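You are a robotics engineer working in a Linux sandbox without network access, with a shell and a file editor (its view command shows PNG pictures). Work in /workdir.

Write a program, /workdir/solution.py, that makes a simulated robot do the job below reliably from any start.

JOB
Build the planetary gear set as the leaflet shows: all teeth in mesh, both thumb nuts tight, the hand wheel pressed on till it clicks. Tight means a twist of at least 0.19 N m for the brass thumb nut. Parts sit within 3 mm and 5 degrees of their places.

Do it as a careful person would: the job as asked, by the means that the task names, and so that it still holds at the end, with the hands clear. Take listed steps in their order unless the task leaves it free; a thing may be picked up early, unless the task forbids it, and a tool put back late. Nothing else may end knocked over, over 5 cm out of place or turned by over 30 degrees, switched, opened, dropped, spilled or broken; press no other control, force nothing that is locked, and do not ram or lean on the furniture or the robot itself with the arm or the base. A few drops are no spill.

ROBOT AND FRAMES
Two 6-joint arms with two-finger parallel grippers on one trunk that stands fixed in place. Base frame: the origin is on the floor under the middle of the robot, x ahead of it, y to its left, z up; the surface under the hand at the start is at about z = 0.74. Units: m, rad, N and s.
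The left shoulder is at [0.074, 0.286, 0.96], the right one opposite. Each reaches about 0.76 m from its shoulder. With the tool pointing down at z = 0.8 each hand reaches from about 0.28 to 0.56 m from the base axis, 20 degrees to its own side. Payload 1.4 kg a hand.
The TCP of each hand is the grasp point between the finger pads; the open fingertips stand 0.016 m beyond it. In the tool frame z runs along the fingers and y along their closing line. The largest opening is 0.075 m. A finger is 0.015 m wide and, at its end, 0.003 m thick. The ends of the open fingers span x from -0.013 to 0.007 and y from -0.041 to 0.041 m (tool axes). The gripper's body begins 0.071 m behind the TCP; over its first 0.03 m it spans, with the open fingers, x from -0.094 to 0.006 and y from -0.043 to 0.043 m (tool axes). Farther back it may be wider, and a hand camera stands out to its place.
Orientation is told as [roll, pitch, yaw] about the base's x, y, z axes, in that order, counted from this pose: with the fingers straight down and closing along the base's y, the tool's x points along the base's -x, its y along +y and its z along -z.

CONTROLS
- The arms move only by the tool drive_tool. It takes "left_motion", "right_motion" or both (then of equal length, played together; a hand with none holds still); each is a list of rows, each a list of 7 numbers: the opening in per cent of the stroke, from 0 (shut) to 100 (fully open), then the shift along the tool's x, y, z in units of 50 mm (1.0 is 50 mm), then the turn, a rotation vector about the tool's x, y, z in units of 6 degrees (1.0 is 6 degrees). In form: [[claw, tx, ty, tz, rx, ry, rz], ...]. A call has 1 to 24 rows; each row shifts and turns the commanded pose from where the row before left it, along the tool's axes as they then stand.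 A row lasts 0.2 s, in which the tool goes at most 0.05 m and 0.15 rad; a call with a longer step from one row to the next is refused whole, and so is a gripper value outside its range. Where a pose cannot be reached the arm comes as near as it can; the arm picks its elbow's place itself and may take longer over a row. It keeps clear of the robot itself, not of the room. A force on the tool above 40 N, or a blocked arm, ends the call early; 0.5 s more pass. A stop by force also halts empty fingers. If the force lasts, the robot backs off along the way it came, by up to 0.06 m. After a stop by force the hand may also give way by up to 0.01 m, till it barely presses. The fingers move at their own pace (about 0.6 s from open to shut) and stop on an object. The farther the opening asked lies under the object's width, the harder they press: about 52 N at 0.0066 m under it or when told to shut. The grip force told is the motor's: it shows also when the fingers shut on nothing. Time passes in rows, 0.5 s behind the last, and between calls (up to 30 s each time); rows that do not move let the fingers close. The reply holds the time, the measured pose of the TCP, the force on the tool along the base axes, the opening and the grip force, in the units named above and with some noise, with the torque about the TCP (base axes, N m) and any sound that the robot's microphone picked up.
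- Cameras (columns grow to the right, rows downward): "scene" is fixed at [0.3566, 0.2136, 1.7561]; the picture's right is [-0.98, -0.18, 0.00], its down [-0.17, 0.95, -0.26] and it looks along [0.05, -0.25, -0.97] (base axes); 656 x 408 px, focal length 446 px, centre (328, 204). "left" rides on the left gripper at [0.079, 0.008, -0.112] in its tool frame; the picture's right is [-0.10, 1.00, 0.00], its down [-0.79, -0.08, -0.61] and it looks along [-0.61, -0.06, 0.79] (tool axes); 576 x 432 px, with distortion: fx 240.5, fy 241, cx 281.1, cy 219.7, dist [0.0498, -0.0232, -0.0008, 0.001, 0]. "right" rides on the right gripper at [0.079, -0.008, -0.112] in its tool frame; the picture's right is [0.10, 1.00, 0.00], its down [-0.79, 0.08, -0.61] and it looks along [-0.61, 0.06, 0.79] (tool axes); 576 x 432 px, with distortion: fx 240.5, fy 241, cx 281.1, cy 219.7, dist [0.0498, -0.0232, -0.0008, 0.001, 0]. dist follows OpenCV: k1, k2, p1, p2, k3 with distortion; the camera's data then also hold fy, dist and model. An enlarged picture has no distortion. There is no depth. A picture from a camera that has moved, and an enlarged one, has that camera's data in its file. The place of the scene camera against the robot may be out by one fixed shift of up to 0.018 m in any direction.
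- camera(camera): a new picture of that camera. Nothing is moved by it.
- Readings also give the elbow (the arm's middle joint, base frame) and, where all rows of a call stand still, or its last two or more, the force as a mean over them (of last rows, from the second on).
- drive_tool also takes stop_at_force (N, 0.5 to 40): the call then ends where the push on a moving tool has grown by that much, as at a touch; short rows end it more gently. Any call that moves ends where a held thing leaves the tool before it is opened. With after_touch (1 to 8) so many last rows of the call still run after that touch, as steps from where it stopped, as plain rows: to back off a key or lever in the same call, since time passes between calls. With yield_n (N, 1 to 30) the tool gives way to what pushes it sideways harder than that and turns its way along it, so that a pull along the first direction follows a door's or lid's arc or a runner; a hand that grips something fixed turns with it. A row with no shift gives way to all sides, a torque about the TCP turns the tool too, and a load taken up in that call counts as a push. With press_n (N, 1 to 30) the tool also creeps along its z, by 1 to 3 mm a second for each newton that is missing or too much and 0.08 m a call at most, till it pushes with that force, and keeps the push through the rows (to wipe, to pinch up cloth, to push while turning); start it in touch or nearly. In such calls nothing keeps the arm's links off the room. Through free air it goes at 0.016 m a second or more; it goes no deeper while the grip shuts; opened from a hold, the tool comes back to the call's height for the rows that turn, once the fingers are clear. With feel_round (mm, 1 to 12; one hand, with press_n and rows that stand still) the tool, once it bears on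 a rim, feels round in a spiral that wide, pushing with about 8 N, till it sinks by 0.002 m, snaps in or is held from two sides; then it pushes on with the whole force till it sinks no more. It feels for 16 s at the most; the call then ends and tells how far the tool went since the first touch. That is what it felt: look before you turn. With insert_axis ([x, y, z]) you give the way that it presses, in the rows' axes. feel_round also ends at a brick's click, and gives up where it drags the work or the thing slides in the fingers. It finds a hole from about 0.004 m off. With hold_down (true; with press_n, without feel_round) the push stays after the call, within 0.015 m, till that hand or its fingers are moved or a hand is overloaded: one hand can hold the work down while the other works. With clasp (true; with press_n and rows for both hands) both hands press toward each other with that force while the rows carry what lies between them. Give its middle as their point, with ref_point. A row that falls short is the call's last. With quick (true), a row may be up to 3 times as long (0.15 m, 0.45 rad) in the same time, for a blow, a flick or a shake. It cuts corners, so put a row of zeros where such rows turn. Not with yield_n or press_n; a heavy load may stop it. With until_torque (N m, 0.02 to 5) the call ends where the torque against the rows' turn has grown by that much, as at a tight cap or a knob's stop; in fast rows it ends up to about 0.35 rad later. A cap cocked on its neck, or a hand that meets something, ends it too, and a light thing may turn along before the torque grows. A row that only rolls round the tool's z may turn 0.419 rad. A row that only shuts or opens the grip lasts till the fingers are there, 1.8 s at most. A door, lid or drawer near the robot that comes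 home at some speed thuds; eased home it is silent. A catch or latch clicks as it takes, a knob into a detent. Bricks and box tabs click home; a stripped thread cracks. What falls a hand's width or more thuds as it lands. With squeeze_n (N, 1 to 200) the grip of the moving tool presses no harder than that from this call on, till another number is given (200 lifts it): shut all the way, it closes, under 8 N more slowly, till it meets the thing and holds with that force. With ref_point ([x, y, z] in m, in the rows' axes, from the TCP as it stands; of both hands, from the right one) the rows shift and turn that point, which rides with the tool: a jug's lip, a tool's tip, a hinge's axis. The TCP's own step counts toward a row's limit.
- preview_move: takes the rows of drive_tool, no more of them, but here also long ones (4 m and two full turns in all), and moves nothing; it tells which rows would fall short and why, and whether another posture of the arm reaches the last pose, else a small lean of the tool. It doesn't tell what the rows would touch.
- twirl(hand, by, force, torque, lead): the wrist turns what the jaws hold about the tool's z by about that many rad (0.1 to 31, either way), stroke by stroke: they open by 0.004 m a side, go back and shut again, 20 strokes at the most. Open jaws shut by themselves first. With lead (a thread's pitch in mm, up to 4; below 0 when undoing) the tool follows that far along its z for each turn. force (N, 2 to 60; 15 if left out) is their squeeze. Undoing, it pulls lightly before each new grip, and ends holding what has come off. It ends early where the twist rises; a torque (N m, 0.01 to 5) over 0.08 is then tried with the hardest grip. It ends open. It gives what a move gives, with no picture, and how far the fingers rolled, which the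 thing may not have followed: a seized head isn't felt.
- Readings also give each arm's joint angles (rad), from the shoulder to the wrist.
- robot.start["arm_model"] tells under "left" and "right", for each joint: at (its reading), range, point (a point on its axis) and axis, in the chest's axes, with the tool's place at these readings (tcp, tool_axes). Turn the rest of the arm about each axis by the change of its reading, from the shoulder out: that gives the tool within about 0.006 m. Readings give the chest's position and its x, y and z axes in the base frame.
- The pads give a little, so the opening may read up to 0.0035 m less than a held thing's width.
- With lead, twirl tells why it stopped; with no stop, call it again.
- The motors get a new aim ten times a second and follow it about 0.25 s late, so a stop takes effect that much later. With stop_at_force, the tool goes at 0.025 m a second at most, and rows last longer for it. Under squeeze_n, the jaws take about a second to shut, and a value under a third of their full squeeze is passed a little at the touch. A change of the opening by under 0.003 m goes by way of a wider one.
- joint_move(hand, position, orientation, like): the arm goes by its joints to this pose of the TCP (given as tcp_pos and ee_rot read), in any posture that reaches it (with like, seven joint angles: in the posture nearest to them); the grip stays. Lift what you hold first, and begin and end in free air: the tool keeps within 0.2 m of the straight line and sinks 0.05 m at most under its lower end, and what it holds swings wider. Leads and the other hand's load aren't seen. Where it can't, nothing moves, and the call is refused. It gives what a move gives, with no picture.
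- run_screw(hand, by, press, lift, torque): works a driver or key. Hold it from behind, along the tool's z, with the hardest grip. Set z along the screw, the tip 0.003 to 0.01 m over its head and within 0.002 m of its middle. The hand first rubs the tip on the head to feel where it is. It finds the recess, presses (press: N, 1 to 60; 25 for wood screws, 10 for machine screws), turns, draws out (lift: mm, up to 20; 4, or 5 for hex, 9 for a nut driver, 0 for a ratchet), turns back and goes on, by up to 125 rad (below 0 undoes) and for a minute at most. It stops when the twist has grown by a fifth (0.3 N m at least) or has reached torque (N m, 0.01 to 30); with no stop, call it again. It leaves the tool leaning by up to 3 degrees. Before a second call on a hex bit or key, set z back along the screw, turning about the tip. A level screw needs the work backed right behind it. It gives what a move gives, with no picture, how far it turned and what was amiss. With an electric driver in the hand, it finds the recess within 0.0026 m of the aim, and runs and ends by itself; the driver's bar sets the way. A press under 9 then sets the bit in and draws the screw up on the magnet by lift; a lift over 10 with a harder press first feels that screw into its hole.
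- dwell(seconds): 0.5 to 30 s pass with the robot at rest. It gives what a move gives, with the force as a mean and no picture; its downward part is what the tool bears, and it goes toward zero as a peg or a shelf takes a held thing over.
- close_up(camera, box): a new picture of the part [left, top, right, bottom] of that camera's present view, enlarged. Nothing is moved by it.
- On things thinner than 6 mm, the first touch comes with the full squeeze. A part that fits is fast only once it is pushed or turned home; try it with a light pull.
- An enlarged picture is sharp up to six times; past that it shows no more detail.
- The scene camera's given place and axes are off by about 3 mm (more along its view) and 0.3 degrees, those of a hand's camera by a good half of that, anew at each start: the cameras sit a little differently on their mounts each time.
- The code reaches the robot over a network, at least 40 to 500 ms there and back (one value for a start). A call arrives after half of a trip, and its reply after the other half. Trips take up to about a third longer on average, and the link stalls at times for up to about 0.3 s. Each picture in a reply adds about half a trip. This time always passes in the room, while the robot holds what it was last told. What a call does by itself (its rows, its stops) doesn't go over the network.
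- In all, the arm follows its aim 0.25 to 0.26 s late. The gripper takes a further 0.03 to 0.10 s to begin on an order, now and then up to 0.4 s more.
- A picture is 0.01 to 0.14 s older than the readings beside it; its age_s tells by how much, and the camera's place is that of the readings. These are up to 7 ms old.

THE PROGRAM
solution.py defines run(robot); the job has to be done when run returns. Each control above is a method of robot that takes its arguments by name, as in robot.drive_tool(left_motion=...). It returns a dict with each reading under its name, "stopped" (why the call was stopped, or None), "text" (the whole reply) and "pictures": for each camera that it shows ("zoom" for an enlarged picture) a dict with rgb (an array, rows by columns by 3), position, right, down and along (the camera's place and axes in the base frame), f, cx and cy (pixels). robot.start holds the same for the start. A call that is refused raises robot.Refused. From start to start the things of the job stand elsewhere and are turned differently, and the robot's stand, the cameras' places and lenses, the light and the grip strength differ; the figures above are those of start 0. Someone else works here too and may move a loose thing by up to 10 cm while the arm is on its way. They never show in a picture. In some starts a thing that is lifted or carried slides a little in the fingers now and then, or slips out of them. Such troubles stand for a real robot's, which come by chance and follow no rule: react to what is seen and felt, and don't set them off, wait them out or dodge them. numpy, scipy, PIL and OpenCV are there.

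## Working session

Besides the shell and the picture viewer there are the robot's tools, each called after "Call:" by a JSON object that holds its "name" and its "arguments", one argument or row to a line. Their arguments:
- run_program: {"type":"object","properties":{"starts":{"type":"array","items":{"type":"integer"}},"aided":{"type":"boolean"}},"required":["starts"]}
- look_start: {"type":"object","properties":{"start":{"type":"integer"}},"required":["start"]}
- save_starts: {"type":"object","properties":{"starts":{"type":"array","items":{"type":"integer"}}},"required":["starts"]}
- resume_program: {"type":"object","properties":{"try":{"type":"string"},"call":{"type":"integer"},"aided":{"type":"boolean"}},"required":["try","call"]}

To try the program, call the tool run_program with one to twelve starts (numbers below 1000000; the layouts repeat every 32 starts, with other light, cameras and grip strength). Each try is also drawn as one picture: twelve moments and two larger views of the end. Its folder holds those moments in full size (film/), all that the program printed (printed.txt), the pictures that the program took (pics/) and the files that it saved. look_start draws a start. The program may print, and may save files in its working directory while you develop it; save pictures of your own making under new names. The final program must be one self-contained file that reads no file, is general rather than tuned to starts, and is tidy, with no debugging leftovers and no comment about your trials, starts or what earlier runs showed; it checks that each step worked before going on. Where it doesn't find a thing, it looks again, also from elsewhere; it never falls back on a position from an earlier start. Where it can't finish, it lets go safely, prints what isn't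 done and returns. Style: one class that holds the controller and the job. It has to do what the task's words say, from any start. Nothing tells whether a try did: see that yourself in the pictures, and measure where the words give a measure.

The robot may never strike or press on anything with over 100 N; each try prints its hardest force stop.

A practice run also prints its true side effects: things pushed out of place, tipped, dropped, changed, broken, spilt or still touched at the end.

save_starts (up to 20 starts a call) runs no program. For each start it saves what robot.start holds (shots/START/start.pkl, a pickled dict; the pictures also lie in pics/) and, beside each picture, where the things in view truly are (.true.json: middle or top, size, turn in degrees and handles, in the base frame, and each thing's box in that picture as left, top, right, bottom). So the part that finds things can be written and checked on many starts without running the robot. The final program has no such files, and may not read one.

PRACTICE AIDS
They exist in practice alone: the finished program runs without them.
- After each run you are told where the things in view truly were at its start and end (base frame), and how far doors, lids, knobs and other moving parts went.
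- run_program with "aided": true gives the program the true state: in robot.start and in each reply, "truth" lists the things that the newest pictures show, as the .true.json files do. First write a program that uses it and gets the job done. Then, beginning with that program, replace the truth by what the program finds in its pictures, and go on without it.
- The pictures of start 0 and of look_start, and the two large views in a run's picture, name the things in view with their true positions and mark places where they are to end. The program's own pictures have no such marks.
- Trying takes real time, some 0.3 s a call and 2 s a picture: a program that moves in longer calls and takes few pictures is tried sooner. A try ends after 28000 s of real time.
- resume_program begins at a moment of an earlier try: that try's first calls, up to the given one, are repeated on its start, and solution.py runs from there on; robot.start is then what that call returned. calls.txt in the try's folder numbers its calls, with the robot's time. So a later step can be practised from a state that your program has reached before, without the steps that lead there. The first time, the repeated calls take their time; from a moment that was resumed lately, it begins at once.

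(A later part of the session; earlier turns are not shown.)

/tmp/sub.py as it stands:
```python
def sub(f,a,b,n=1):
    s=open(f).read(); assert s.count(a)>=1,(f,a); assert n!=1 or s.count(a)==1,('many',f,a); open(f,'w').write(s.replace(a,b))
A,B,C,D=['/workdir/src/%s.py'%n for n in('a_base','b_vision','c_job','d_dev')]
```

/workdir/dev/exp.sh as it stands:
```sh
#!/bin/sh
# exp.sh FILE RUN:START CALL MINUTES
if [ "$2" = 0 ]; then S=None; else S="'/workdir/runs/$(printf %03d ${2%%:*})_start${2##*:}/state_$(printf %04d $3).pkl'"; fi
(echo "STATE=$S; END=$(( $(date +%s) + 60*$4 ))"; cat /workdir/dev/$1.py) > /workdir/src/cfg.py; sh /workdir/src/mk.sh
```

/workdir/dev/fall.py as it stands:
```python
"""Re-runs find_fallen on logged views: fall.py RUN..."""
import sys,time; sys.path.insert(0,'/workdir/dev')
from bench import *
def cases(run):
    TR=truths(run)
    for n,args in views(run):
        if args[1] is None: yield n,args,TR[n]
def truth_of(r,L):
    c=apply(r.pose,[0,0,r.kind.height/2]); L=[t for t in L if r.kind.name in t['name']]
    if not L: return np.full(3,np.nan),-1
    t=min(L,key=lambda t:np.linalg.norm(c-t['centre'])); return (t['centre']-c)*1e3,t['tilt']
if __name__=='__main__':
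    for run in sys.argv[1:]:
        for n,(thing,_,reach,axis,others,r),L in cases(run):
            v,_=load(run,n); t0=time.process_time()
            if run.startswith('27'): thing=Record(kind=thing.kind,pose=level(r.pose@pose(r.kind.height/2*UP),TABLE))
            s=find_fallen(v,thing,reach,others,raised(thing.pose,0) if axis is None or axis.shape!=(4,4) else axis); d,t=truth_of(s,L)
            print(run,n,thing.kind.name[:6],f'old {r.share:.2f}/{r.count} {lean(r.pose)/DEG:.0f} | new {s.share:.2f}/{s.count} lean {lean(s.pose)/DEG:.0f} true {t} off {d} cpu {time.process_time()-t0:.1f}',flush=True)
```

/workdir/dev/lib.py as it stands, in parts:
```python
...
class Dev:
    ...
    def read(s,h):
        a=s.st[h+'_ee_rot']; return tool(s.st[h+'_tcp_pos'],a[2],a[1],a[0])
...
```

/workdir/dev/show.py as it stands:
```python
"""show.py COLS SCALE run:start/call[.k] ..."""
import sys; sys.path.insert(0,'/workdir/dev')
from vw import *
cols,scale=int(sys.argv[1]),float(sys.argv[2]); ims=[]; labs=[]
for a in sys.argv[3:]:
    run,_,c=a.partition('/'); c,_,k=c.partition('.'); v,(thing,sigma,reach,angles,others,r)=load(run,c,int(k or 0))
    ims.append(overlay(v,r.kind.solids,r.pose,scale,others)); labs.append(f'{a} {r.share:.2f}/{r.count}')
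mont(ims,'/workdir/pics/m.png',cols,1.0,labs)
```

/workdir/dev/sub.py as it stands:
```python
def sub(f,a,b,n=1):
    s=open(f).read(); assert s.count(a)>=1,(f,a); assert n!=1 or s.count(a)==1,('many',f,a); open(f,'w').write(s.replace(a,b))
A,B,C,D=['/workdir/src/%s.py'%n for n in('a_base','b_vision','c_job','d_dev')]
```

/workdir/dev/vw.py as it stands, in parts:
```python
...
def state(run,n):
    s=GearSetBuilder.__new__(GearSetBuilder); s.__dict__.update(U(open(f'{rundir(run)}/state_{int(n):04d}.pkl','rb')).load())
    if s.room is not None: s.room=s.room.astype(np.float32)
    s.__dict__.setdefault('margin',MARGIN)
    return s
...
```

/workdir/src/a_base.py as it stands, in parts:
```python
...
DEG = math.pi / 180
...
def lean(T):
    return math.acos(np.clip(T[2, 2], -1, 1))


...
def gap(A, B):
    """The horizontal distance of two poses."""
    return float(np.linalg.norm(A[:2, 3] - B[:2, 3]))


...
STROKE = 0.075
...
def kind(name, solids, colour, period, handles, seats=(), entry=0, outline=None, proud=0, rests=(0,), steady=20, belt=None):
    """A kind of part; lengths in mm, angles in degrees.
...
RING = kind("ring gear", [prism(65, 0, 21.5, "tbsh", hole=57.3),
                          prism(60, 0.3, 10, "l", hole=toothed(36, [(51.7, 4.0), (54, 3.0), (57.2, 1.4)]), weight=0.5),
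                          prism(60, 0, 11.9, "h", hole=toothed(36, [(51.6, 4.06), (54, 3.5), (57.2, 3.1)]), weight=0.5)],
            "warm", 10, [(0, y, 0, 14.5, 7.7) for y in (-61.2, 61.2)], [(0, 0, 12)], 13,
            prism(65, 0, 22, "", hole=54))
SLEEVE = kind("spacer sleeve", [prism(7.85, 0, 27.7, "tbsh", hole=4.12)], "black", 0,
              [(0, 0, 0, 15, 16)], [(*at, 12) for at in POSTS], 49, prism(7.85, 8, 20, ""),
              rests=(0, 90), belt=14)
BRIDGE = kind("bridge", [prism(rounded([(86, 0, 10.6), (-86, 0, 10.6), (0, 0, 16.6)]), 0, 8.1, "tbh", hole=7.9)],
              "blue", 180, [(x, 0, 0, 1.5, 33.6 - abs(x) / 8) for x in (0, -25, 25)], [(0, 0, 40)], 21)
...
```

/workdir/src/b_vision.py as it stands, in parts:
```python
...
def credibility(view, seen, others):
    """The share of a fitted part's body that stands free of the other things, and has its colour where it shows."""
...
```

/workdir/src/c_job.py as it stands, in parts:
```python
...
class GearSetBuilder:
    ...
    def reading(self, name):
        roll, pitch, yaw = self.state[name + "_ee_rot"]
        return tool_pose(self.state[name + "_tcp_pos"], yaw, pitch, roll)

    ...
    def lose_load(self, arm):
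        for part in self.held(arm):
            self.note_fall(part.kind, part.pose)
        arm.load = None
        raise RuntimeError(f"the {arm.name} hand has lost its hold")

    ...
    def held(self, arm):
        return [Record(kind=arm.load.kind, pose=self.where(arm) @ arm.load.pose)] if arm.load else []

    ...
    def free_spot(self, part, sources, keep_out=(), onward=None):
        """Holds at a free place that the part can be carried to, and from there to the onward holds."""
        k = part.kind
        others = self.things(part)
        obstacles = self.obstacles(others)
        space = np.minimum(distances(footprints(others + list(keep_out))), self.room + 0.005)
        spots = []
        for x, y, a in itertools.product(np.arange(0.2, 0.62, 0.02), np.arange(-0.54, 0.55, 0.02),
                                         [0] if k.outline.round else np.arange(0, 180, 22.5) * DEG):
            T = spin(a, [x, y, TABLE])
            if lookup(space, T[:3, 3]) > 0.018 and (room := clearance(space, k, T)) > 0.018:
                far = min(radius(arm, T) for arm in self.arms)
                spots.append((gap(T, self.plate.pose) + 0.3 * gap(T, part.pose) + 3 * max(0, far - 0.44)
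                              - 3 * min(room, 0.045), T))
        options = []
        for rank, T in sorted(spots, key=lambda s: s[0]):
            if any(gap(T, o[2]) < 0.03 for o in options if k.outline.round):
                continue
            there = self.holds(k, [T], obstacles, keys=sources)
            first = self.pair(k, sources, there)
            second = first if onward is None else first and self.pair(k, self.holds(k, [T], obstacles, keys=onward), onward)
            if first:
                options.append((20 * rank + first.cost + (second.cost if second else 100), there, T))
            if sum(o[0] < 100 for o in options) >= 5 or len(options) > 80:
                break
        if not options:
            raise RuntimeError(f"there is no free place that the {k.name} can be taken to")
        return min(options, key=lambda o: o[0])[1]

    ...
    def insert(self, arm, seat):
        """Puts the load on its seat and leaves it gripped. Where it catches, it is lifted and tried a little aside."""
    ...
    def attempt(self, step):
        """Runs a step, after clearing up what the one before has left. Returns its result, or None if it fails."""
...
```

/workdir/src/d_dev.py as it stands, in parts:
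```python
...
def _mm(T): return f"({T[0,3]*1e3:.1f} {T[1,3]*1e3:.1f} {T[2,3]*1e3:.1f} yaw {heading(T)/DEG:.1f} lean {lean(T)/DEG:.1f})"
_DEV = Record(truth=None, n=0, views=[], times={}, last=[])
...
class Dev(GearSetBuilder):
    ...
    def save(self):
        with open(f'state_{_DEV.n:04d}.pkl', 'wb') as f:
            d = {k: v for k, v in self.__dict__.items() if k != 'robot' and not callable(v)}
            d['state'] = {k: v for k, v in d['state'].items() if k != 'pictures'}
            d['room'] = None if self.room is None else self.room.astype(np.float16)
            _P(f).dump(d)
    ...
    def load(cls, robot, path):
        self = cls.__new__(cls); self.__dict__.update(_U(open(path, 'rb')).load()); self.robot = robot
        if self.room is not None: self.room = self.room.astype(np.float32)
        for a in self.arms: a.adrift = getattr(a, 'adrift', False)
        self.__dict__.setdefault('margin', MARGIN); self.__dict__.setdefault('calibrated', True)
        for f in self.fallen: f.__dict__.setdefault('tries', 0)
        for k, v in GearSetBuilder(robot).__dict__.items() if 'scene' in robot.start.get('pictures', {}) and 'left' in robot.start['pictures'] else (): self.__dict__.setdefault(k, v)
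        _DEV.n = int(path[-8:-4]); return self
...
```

```bash
cd /workdir; cat > /tmp/e2.py <<'EOF'
exec(open('dev/sub.py').read())
sub(C,'''        if not options:
            raise RuntimeError("the bridge cannot be drawn within reach")''','''        if not options:
            self.margin = 0
            raise RuntimeError("the bridge cannot be drawn within reach")''')
EOF
python3 /tmp/e2.py; cat > dev/plaus2.py <<'EOF'
import sys; sys.path.insert(0,'/workdir/dev')
from fall import *
import collections
R=collections.defaultdict(list)
for d in sorted(glob.glob('/workdir/runs/02[89]_start*')):
    run=d.split('/')[-1].replace('_start',':')
    for n,(thing,_,reach,axis,others,r),L in cases(run):
        if r.share<0.44: continue
        k=r.kind; v,_=load(run,n); off,t=truth_of(r,L)
        a=lean(r.pose)/DEG
        good=np.linalg.norm(off)<22 and (abs(t-a)<20 or (k in(SLEEVE,BRIDGE,RING) and abs(180-t-a)<20))
        c=credibility(v,r,others); R[k.name,bool(good)].append((r.share*min(1,c/0.93)**2,c,run,n))
for key,L in sorted(R.items()):
    L.sort(); print(key,len(L),[f'{s:.2f}({c:.2f}) {run}/{n}' for s,c,run,n in (L[:3] if key[1] else L[-5:])])
EOF
python3 dev/plaus2.py
```

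```text
('bridge', True) 3 ['0.74(0.98) 029:140/543', '0.85(0.99) 029:128/517', '0.95(1.00) 029:128/528']
('hand wheel', True) 18 ['0.75(0.82) 028:100/412', '0.78(0.84) 028:110/181', '0.92(0.98) 028:109/456']
('planet gear', False) 1 ['0.61(1.00) 028:98/252']
('planet gear', True) 49 ['0.63(1.00) 028:109/871', '0.63(1.00) 028:98/307', '0.66(1.00) 028:109/845']
('ring gear', True) 5 ['0.91(1.00) 029:142/401', '0.93(1.00) 029:130/583', '0.93(1.00) 029:142/372']
('spacer sleeve', False) 18 ['0.42(0.83) 029:138/544', '0.44(0.90) 029:142/520', '0.45(0.98) 028:110/629', '0.51(0.90) 029:142/553', '0.53(0.95) 028:107/499']
('spacer sleeve', True) 55 ['0.39(0.77) 029:142/498', '0.44(0.84) 029:142/564', '0.48(0.94) 028:107/455']
('sun gear', True) 29 ['0.60(0.95) 028:105/120', '0.65(1.00) 028:109/147', '0.73(1.00) 028:107/771']
('thumb nut', False) 20 ['0.63(0.85) 029:131/744', '0.63(0.88) 029:131/696', '0.65(1.00) 029:128/600', '0.70(0.90) 029:131/687', '0.87(1.00) 028:109/198']
('thumb nut', True) 70 ['0.56(1.00) 028:110/811', '0.73(1.00) 028:110/750', '0.83(1.00) 028:105/882']
```

```bash
cd /workdir; python3 dev/show.py 3 0.9 29:131/625 29:131/687 29:131/744; grep 'survey' runs/029_start131/log.txt | tail -14 | cut -c1-150 | head -5
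```

```text
[537-541] survey (413.7 -127.6 740.0 yaw 165.3 lean 0.0) th(342,-228|1.00) th(464,-335|0.95) ha(604,-202|0.85) br(380,140|0.80) cpu 1.2
[588-592] survey (413.9 -128.4 740.0 yaw 164.9 lean 0.0) th(342,-228|1.00) th(464,-335|0.95) ha(604,-202|0.85) cpu 1.1
[610-614] survey (413.9 -128.4 740.0 yaw 164.9 lean 0.0) th(342,-228|1.00) ha(604,-202|0.85) th(802,200|0.50) cpu 0.8
[619-623] survey (413.9 -128.4 740.0 yaw 164.9 lean 0.0) th(342,-228|1.00) ha(604,-202|0.86) th(802,200|0.50) cpu 0.9
[630-634] survey (413.9 -128.4 740.0 yaw 164.9 lean 0.0) th(342,-228|1.00) ha(604,-202|0.85) th(802,200|0.50) cpu 0.9
```

View /workdir/pics/m.png

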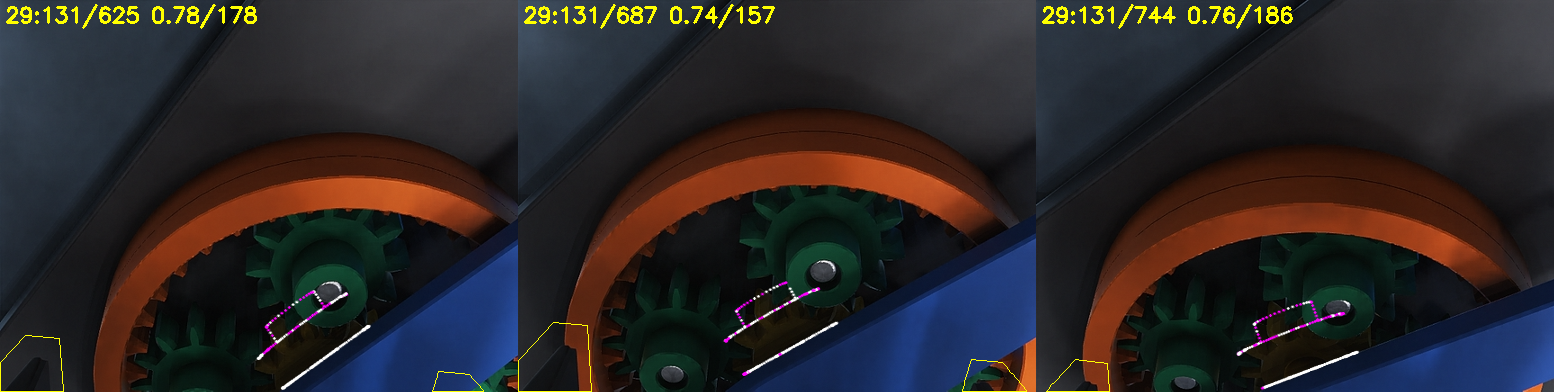

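```bash
cd /workdir; cat dev/exp_drop.py; cat dev/exp_whole.py
```

```text
def main(d,END=END):
    d.troubles=0
    rng=np.random.default_rng(int(abs(d.arms[0].mount[0,3])*1e7+d.state["clock"]*10+abs(d.state["right_tcp_pos"][1])*1e6))
    def mark(): d.save(); print('STATE',_DEV.n,'t',d.state['clock'],_time.strftime('%H:%M:%S'))
    while not all(a.errors.any() for a in d.arms) and d.troubles<3: mark(); d.attempt(d.step)
    kinds=[SLEEVE,NUT,PLANET,SLEEVE,SUN,NUT,SLEEVE,PLANET,WHEEL]; kinds=kinds[(o:=int(rng.integers(9))):]+kinds[:o]
    def drop(k):
        d.survey()
        opts=[(c+key[2]/3,i,key) for i,p in enumerate(d.loose) if p.kind is k for key,(c,_) in d.sources(p).items()]
        if not opts: return
        _,i,key=min(opts); part=d.loose[i]
        plan=d.pick(part,{q:h for q,h in d.sources(part).items() if q[0]==key[0] and q[2]<=key[2]+10}); arm=plan.arm
        space=np.minimum(distances(footprints(d.things())),d.room-0.03); onplate=rng.random()<0.4
        for n in range(20000):
            T=from_cylinder(arm,[rng.uniform(-1.2,0.5)*arm.side,rng.uniform(0.35,0.56),0.8,0,-rng.uniform(35,62)*DEG,0])
            if reaches(arm,d.aloft(arm,T)) and (gap(T,d.plate.pose)<0.07 if onplate and n<10000 else lookup(space,T[:3,3])>0.06-n*2e-6): break
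        d.travel(arm,d.aloft(arm,T)); print('DROP',k.name,'plate' if onplate else '',_mm(d.held(arm)[0].pose))
        d.note_fall(k,d.held(arm)[0].pose); arm.load=None; d.set_jaws(arm,STROKE)
    for k in kinds*2:
        if _time.time()>END: break
        mark(); d.attempt(lambda: drop(k))
        for i in range(9):
            if not d.fallen and not any(a.load for a in d.arms) or _time.time()>END+240: break
            mark()
            def part():
                for a in d.arms:
                    if a.load: d.unload(a); d.fallen=d.fallen or [Record(kind=k,pose=d.loose[-1].pose,others=[])]
                d.survey()
                if d.fallen: d.retrieve(d.fallen.pop())
            try: d.attempt(part)
            except Exception: _tb.print_exc(file=_sys.stdout); d.upset=True
        L=_DEV.truth if isinstance(_DEV.truth,list) else _DEV.truth['things']
        print('RESULT',k.name,'steps',i,'left',len(d.fallen),[t['tilt'] for t in L if k.name in t['name']]); d.fallen=[]
    mark()
def main(d,END=END):
    d.troubles=0
    rng=np.random.default_rng(int(abs(d.arms[0].mount[0,3])*1e7+d.state["clock"]*10+abs(d.state["right_tcp_pos"][1])*1e6))
    plan=set(int(x) for x in rng.choice(12,2,replace=False)); print('DROPS AT',plan)
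    align=d.align
    def dropping(arm,seat):
        if len(d.fitted) in plan:
            plan.discard(len(d.fitted))
            a,b=to_cylinder(arm,d.where(arm)),to_cylinder(arm,d.plate.pose@seat@inv(arm.load.pose)); t=min(1,rng.uniform(0.1,1.1))
            d.travel(arm,d.aloft(arm,from_cylinder(arm,a+(b-a)*t)),rest=0)
            print('DROP',arm.load.kind.name,'t %.2f'%t,_mm(d.held(arm)[0].pose),'from plate %.0f'%(1e3*gap(d.held(arm)[0].pose,d.plate.pose)))
            d.set_jaws(arm,min(STROKE,arm.load.width+0.012)); d.lose_load(arm)
        return align(arm,seat)
    d.align=dropping
    for i in range(90):
        d.save(); print('STATE',_DEV.n,'t',d.state['clock'],_time.strftime('%H:%M:%S'))
        if _time.time()>END: print('OUT OF TIME'); break
        try:
            if d.attempt(d.step): print('FINISHED'); break
        except Exception:
            _tb.print_exc(file=_sys.stdout); d.troubles+=3; d.upset=True
        if d.troubles>=14: break
    d.save(); print('STATE',_DEV.n,'t',d.state['clock'])
```

```bash
cd /workdir; cat > dev/exp_nut.py <<'EOF'
def main(d,END=END):
    d.troubles=0
    rng=np.random.default_rng(int(abs(d.arms[0].mount[0,3])*1e7+d.state["clock"]*10+abs(d.state["right_tcp_pos"][1])*1e6))
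    plan={9,10,int(rng.choice([0,1,2,3,4,5,6,7,8,11]))}; print('DROPS AT',plan)
    align,call=d.align,d.call
    def dropping(arm,seat):
        if len(d.fitted) in plan:
            plan.discard(len(d.fitted))
            def opening(tool,**a):
                key=arm.name+'_motion'
                if tool=='drive_tool' and key in a and len(a[key])>4:
                    r=min(len(a[key])-3,int(rng.integers(4,10))); d.call=call
                    a[key]=[row if i<r else [min(100,100*(arm.load.width+0.012)/STROKE)]+row[1:] for i,row in enumerate(a[key][:r+3])]
                    call(tool,**a); arm.command=d.reading(arm.name); arm.adrift=True; arm.opening=min(STROKE,arm.load.width+0.012)
                    print('DROP',arm.load.kind.name,'row',r,_mm(d.held(arm)[0].pose),'from plate %.0f'%(1e3*gap(d.held(arm)[0].pose,d.plate.pose)))
                    d.lose_load(arm)
                return call(tool,**a)
            d.call=opening
        try: return align(arm,seat)
        finally: d.call=call
    d.align=dropping
    for i in range(90):
        d.save(); print('STATE',_DEV.n,'t',d.state['clock'],_time.strftime('%H:%M:%S'))
        if _time.time()>END: print('OUT OF TIME'); break
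        try:
            if d.attempt(d.step): print('FINISHED'); break
        except Exception:
            _tb.print_exc(file=_sys.stdout); d.troubles+=3; d.upset=True
        if d.troubles>=16: break
    d.save(); print('STATE',_DEV.n,'t',d.state['clock'])
EOF
sh dev/exp.sh exp_nut 0 0 70; python3 dev/plan.py 0 5 2>&1 | tail -12 | cut -c1-200
```

```text
  File "/workdir/dev/plan.py", line 89, in <module>
    for s in sys.argv[1:]: trial(int(s))
                           ~~~~~^^^^^^^^
  File "/workdir/dev/plan.py", line 80, in trial
    if d.step(): res='ok'; break
       ~~~~~~^^
  File "<string>", line 1756, in step
  File "<string>", line 1119, in calibrate
  File "<string>", line 1105, in measure_plate
  File "<string>", line 962, in scene_view
  File "<string>", line 957, in close_up
KeyError: 'pictures'
```

```bash
cd /workdir; sed -n 55,89p dev/plan.py | cut -c1-260
```

```text
        self.state.update(rep); self.clicks+=1; return rep
    def drive(self,arm,path,*a,push=0,**k): return super().drive(arm,path,*a,**k)
    def pair(self,*a):
        p=super().pair(*a)
        if p: self.gripw=p.width; self.last=p
        return p
    def survey(self): self.park(*self.arms); self.pics+=3; self.t+=2
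    def see_plate(self,arm): self.pics+=1; self.t+=0.3; return Record(kind=PLATE,pose=self.plate.pose)
    def see_part(self,arm,part,reach): self.pics+=1; self.t+=0.3
    def see_load(self,arm,needed=True): self.pics+=1; self.t+=0.3; return True
    def sits(self,arm,n): self.pics+=2; return True
    def resync(self,arm): arm.adrift=False
    def tighten(self,nut):
        self.acts.append('tighten'); self.gripw=0.026; self.n=0; super().tighten(nut); self.acts[-1]+=f':{self.trial[1:]}/{self.span:.1f}'
    def stroke(self,arm,nut,end,**k):
        super().stroke(arm,nut,end,**k); self.n+=end; self.span=end; return self.n>40
    def pick(self,part,targets):
        self.acts.append(part.kind.name.split()[0]); p=super().pick(part,targets); self.acts[-1]+=f':{p.arm.name[0]}{p.key[2]}/{p.cost:.0f}'; return p
    def put_down(self,arm,place): super().put_down(arm,place); self.loose[-1].score=1; self.acts[-1]='('+self.acts[-1]+')'
    def drag(self,*a):
        self.acts.append('DRAG'+a[1].name+str((a[2][:2]*1e3).round())); self.dragging=a[0]; super().drag(*a); self.dragging=0; self.acts[-1]+=f':{self.last.arm.name[0]}{self.last.key[2]}'
def trial(s,shift=(0,0)):
    d=Sim(s,shift=shift); t0=time.process_time(); res='LOOP'
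    try:
        for i in range(40):
            if d.step(): res='ok'; break
    except RuntimeError as e: res='FAIL '+str(e)
    print(s,res,f't={d.t:.0f} pics={d.pics} cpu={time.process_time()-t0:.0f}',mm(d.plate.pose),' '.join(d.acts))
    seen=[]
    for n in d.notes:
        key=n.split()[0]+n.split(' in ')[-1]
        if key not in seen: seen.append(key); print('     ',n)
    sys.stdout.flush(); return d
if __name__=='__main__':
    for s in sys.argv[1:]: trial(int(s))
```

```bash
cd /workdir; sed -i 's/    d=Sim(s,shift=shift); t0=/    d=Sim(s,shift=shift); d.calibrated=True; d.patches={k.name:0 for k in LEAFLET_ORDER}; t0=/' dev/plan.py; (python3 dev/plan.py 0 1 2 3 4 5 6 7 > /tmp/p1.txt 2>&1 & python3 dev/plan.py 8 9 10 11 12 13 14 15 > /tmp/p2.txt 2>&1; wait); cat /tmp/p1.txt /tmp/p2.txt | cut -c1-330
```

```text
0 ok t=1050 pics=212 cpu=19 (420.0 0.0 740.0 yaw 70.0 lean 0.0) (sun:l0/0) (bridge:r10/3) DRAGplate[-58.  77.]:r0 sun:l0/0 planet:r0/3 planet:r0/3 planet:r30/10 (planet:r40/8) planet:r0/3 ring:l0/1 spacer:l0/3 spacer:l0/4 bridge:l0/3 thumb:r0/2 tighten:(1, 0)/3.1 thumb:r30/7 tighten:(0, 0)/3.1 hand:r0/1
1 ok t=1003 pics=205 cpu=18 (340.0 50.0 740.0 yaw -176.0 lean 0.0) (bridge:l0/4) DRAGplate[-74. -64.]:l0 sun:l0/0 planet:r0/3 planet:r0/3 planet:r0/5 planet:r30/9 ring:l0/0 spacer:l0/3 spacer:l20/7 bridge:l0/0 thumb:l0/2 tighten:(0, 0)/3.1 (thumb:l40/8) thumb:l0/0 tighten:(1, 15)/3.1 hand:l30/6
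      wall right in ['planet']
      trunk right [161. -23. 885.] in ['tighten']
2 ok t=1063 pics=211 cpu=26 (400.0 -10.0 740.0 yaw -91.0 lean 0.0) (spacer:l0/0) (thumb:r0/0) DRAGplate[-81.   1.]:r0 sun:l0/0 planet:r0/3 planet:r0/3 planet:r0/3 planet:r0/3 ring:l0/0 spacer:l0/3 spacer:l0/6 DRAGbridge[-130.   75.]:l45 bridge:l0/2 thumb:r0/0 tighten:(1, 0)/3.1 thumb:r0/2 tighten:(0, 0)/3.1 hand:r20/4
3 ok t=1103 pics=228 cpu=25 (400.0 -130.0 740.0 yaw -6.0 lean 0.0) (planet:r0/0) (bridge:l10/3) DRAGplate[-95. -55.]:r30 DRAGplate[-79. -45.]:r0 sun:l20/5 planet:r0/3 planet:r0/3 planet:r0/3 (planet:r45/10) planet:r0/3 ring:l10/3 spacer:l0/4 (spacer:l40/8) spacer:r0/3 bridge:l30/6 thumb:r0/0 tighten:(1, 0)/3.1 thumb:r0/0 tighten
4 ok t=1035 pics=211 cpu=22 (410.0 40.0 740.0 yaw 31.0 lean 0.0) (planet:r0/0) (bridge:l10/2) DRAGplate[-106.   30.]:r30 DRAGplate[-55.  15.]:l0 sun:l0/0 planet:r0/3 planet:r0/3 planet:r0/5 planet:r30/12 ring:l0/1 spacer:l0/3 spacer:l0/3 bridge:l0/0 thumb:r0/0 tighten:(0, 0)/3.1 thumb:r30/6 tighten:(0, 15)/3.1 hand:r0/1
5 ok t=1100 pics=218 cpu=22 (380.0 -20.0 740.0 yaw 100.0 lean 0.0) (spacer:l0/0) (planet:r0/0) (bridge:l0/0) DRAGplate[-109.   17.]:r20 DRAGplate[-80.  32.]:r0 sun:l0/0 planet:r0/3 planet:r0/3 planet:r0/3 planet:r0/3 ring:l0/0 spacer:l0/3 spacer:l20/7 bridge:l0/0 thumb:r0/0 tighten:(1, 0)/3.1 thumb:r30/7 tighten:(0, 0)/3.1 hand:
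6 ok t=1060 pics=211 cpu=19 (400.0 30.0 740.0 yaw -81.0 lean 0.0) (spacer:l0/0) DRAGplate[-110.   -2.]:l0 DRAGplate[-25.  -0.]:l0 sun:l0/0 planet:r0/3 planet:r0/3 planet:r0/3 planet:r20/8 ring:l0/0 spacer:l0/3 spacer:r0/3 bridge:l0/0 thumb:r0/0 tighten:(1, 0)/3.1 thumb:r20/4 tighten:(0, 0)/3.1 (hand:r45/9) hand:r0/0
7 ok t=1002 pics=205 cpu=18 (360.0 30.0 740.0 yaw -78.0 lean 0.0) (bridge:l0/0) DRAGplate[-95. -11.]:l0 sun:l0/0 planet:l0/3 planet:r0/3 planet:r0/3 planet:r0/4 ring:l0/0 spacer:l-20/11 (spacer:l-20/8) spacer:r0/3 bridge:l0/0 thumb:r0/0 tighten:(1, 0)/3.1 thumb:l0/1 tighten:(0, 0)/3.1 hand:r30/6
8 ok t=1041 pics=211 cpu=21 (380.0 -10.0 740.0 yaw -61.0 lean 0.0) (spacer:l0/1) (planet:r0/0) DRAGplate[-92.  60.]:r0 DRAGplate[-55.  35.]:r0 sun:l0/0 planet:r0/3 planet:r0/3 planet:r0/3 planet:r0/3 ring:l0/0 spacer:l0/3 spacer:l20/7 bridge:r0/1 thumb:r0/0 tighten:(1, 0)/3.1 thumb:r0/4 tighten:(0, 0)/3.1 hand:r20/5
9 ok t=1151 pics=232 cpu=24 (400.0 -20.0 740.0 yaw 125.0 lean 0.0) (sun:l0/0) (planet:r0/0) (planet:r0/0) (bridge:r30/7) DRAGplate[-110.   -2.]:r40 (thumb:r0/0) DRAGplate[-99.  -1.]:r0 sun:l0/0 planet:r0/3 planet:r0/3 planet:r0/3 planet:l-20/12 ring:l30/6 spacer:l0/3 spacer:l30/9 bridge:r0/1 thumb:r0/0 tighten:(1, 0)/3.1 thumb:r
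10 ok t=1127 pics=225 cpu=26 (370.0 20.0 740.0 yaw -90.0 lean 0.0) (planet:l0/0) (bridge:l0/1) DRAGplate[-110.   -4.]:l0 DRAGplate[-50.  -1.]:l0 sun:l0/0 planet:l0/3 planet:r0/3 planet:r0/3 (planet:r50/11) planet:r0/3 ring:l0/0 spacer:l0/3 spacer:l0/4 bridge:l0/1 thumb:r0/0 tighten:(1, 0)/3.1 thumb:r0/3 tighten:(0, 0)/3.1 (hand:
11 ok t=1079 pics=218 cpu=26 (390.0 0.0 740.0 yaw -85.0 lean 0.0) (bridge:l0/0) DRAGplate[-91.  62.]:r0 DRAGplate[-20.  14.]:r0 (sun:l45/10) sun:l0/0 planet:r0/3 planet:r0/3 planet:r0/3 planet:r0/4 ring:l0/1 spacer:l0/3 spacer:r0/4 bridge:l0/0 thumb:r0/0 tighten:(1, 0)/3.1 thumb:r30/6 tighten:(0, 0)/3.1 (hand:r45/9) hand:r0/0
12 ok t=997 pics=204 cpu=19 (370.0 70.0 740.0 yaw -168.0 lean 0.0) (bridge:l0/0) DRAGplate[-109.   16.]:l0 DRAGplate[-64.  10.]:l0 sun:l0/0 planet:r0/3 planet:r0/3 planet:r0/5 planet:r30/9 ring:l0/0 spacer:l0/3 spacer:l0/3 bridge:l0/0 thumb:r0/0 tighten:(1, 0)/3.1 thumb:r20/6 tighten:(0, 0)/3.1 hand:r30/6
13 ok t=1105 pics=225 cpu=25 (390.0 -0.0 740.0 yaw 85.0 lean 0.0) (spacer:l0/0) (thumb:r0/0) (bridge:r0/1) DRAGplate[-110.    7.]:r30 DRAGplate[-78.   5.]:r0 sun:r0/0 planet:r0/3 planet:r0/3 planet:r0/5 (planet:r40/8) planet:r0/3 ring:l0/0 spacer:l0/3 spacer:l0/5 bridge:r0/0 thumb:r0/0 tighten:(1, 0)/3.1 thumb:r0/2 tighten:(0, 0
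14 ok t=1053 pics=212 cpu=20 (379.5 39.2 740.0 yaw -85.0 lean 0.0) (sun:l0/0) (bridge:r0/0) DRAGplate[-100.  -47.]:l0 sun:l0/0 planet:r0/3 planet:l0/3 planet:r0/3 planet:r0/3 ring:l0/0 spacer:r0/3 spacer:l0/3 bridge:r0/1 thumb:r0/3 tighten:(1, 0)/3.1 (thumb:r40/9) thumb:l0/1 tighten:(0, 0)/3.1 hand:r20/4
      wall right in ['bridge:r0/1']
      wall right in ['thumb']
      wall right in ['hand']
15 ok t=1082 pics=218 cpu=17 (418.5 123.3 740.0 yaw 170.0 lean 0.0) (bridge:r0/2) DRAGplate[-87.  68.]:l40 DRAGplate[-87.  68.]:l0 sun:l0/0 planet:l0/5 planet:r0/6 planet:r20/8 planet:r30/9 ring:l0/1 spacer:l0/3 spacer:l10/5 (bridge:r0/0) bridge:l0/1 thumb:r0/3 tighten:(0, 0)/3.1 (thumb:r0/1) thumb:l0/0 tighten:(0, 15)/3.1 hand:
```

```bash
cd /workdir; sed -n 1,54p dev/plan.py | cut -c1-250
```

```text
"""Offline check of the planner: ideal arms, true places, no pictures."""
import sys; sys.path.insert(0,'/workdir/dev')
from vw import *
import vw, time, traceback
NAMES={'gear plate':PLATE,'sun gear':SUN,'planet gear':PLANET,'ring gear':RING,'spacer sleeve':SLEEVE,'gear bridge':BRIDGE,'brass thumb nut':NUT,'hand wheel':WHEEL}
class Rob:
    class Refused(Exception): pass
def truth(s):
    for f in glob.glob(f'/workdir/shots/{s}/pics/*scene.true.json'):
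        j=json.load(open(f)); L=j if isinstance(j,list) else j.get('things',j)
    out=[Record(kind=NAMES[t['name']],pose=spin(t['yaw']*DEG,[*t['centre'][:2],TABLE]),score=1) for t in L if t['name'] in NAMES]
    for f in glob.glob(f'/workdir/shots/{s}/pics/*t.true.json'):
        j=json.load(open(f))
        for t in (j if isinstance(j,list) else j.get('things',j)):
            if t['name'] in NAMES and not any(o.kind is NAMES[t['name']] and np.hypot(*(o.pose[:2,3]-t['centre'][:2]))<0.005 for o in out):
                out.append(Record(kind=NAMES[t['name']],pose=spin(t['yaw']*DEG,[*t['centre'][:2],TABLE]),score=1))
    return out
class Sim(GearSetBuilder):
    def __init__(self,s,verbose=False,shift=(0,0)):
        r=Rob(); r.start=pickle.load(open(f'/workdir/shots/{s}/start.pkl','rb')); super().__init__(r)
        self.verbose=verbose; self.t=0; self.pics=0; self.notes=[]; self.acts=[]
        T=truth(s)
        for t in T: t.pose[:2,3]+=shift
        self.plate,=[t for t in T if t.kind is PLATE]; self.loose=[t for t in T if t.kind is not PLATE]
        pic=r.start['pictures']['scene']; v=make_view(pic,camera_pose(pic),0); v=make_view(pic,camera_pose(pic),colour_cast(v))
        mat=cv2.morphologyEx(overhead([v],'mat',TABLE),cv2.MORPH_OPEN,disc(0.003)); mat[(MAP_POINTS[...,0]>0.8)|(MAP_POINTS[...,1]>0.58)]=0
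        _,labels,boxes,_=cv2.connectedComponentsWithStats(mat)
        patches=np.isin(labels,1+np.flatnonzero(boxes[1:,4]>0.1*boxes[1:,4].max()))
        self.table=cv2.fillConvexPoly(np.zeros_like(mat),cv2.convexHull(cv2.findNonZero(np.uint8(patches))),1)
        free=self.table&(cv2.morphologyEx(mat,cv2.MORPH_CLOSE,disc(0.006))|(distances(footprints(self.things()))<0.035)|(MAP_POINTS[...,0]<0.56))
        self.room=distances(free==0); self.walls=cv2.morphologyEx(1-free,cv2.MORPH_OPEN,disc(0.02))*(MAP_POINTS[...,0]>0.56)*(np.abs(MAP_POINTS[...,1])<0.3)*cv2.dilate(self.table,disc(0.05))
        for a in self.arms: a.errors[0]=1e-9; a.real=a.command
        for k in LEAFLET_ORDER:
            while self.missing(k)>0: self.notes.append('unlisted '+k.name); self.loose.append(Record(kind=k,pose=spin(0,[0.4,0.45-0.05*len(self.notes),TABLE]),score=1))
    def call(self,tool,**a):
        self.t+=0.6
        rep=dict(stopped=None,text='heard: snap')
        for arm in self.arms:
            rows=a.get(arm.name+'_motion')
            if rows is None: continue
            H=heights([t for t in self.things() if t is not getattr(self,'dragging',0)],TABLE-0.01)
            for r in rows:
                self.t+=0.2; r=np.array(r)
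                assert np.linalg.norm(r[1:4])<=(3 if a.get('quick') else 1) and np.linalg.norm(r[4:])*6*DEG<=(0.45 if a.get('quick') else 0.15)
                arm.real=arm.real@pose(r[1:4]*0.05,rot(*r[4:]*6*DEG))
                q=inverse(arm.base,arm.real)
                if ((q<JOINT_STOPS[0]-0.015)|(q>JOINT_STOPS[1]+0.015)).any(): self.notes.append(f'limit {arm.name} {q.round(2)} in {self.acts[-1:]}')
                P=apply(arm.real,np.vstack([arm.body,finger_points(self.width(arm) if arm.opening==0 else arm.opening)]))
                if (lookup(cv2.erode(self.walls,disc(0.004)),P)>0).any(): self.notes.append(f'wall {arm.name} in {self.acts[-1:]}')
                if (lookup(STAND,P)>P[:,2]).any(): self.notes.append(f'trunk {arm.name} {(P[(lookup(STAND,P)-P[:,2]).argmax()]*1e3).round()} in {self.acts[-1:]}')
                if arm.opening and arm.load is None and (lookup(H,P)>P[:,2]+MM).any(): self.notes.append(f'hit {arm.name} {(apply(inv(arm.real),P[(lookup(H,P)-P[:,2]).argmax()])*1e3).round()} w {arm.opening*1e3:.0f} z {arm.real[2,3]*1e3:.0f} by {(loo
            M=arm.real[:3,:3]@DOWN
            T=arm.real if not a.get('push_') else arm.real
            rep.update({arm.name+'_tcp_pos':T[:3,3],arm.name+'_ee_rot':[math.atan2(M[2,1],M[2,2]),-math.asin(M[2,0]),heading(M)],arm.name+'_gripper_width':arm.opening or self.gripw,arm.name+'_moment':[0,0,0]})
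```

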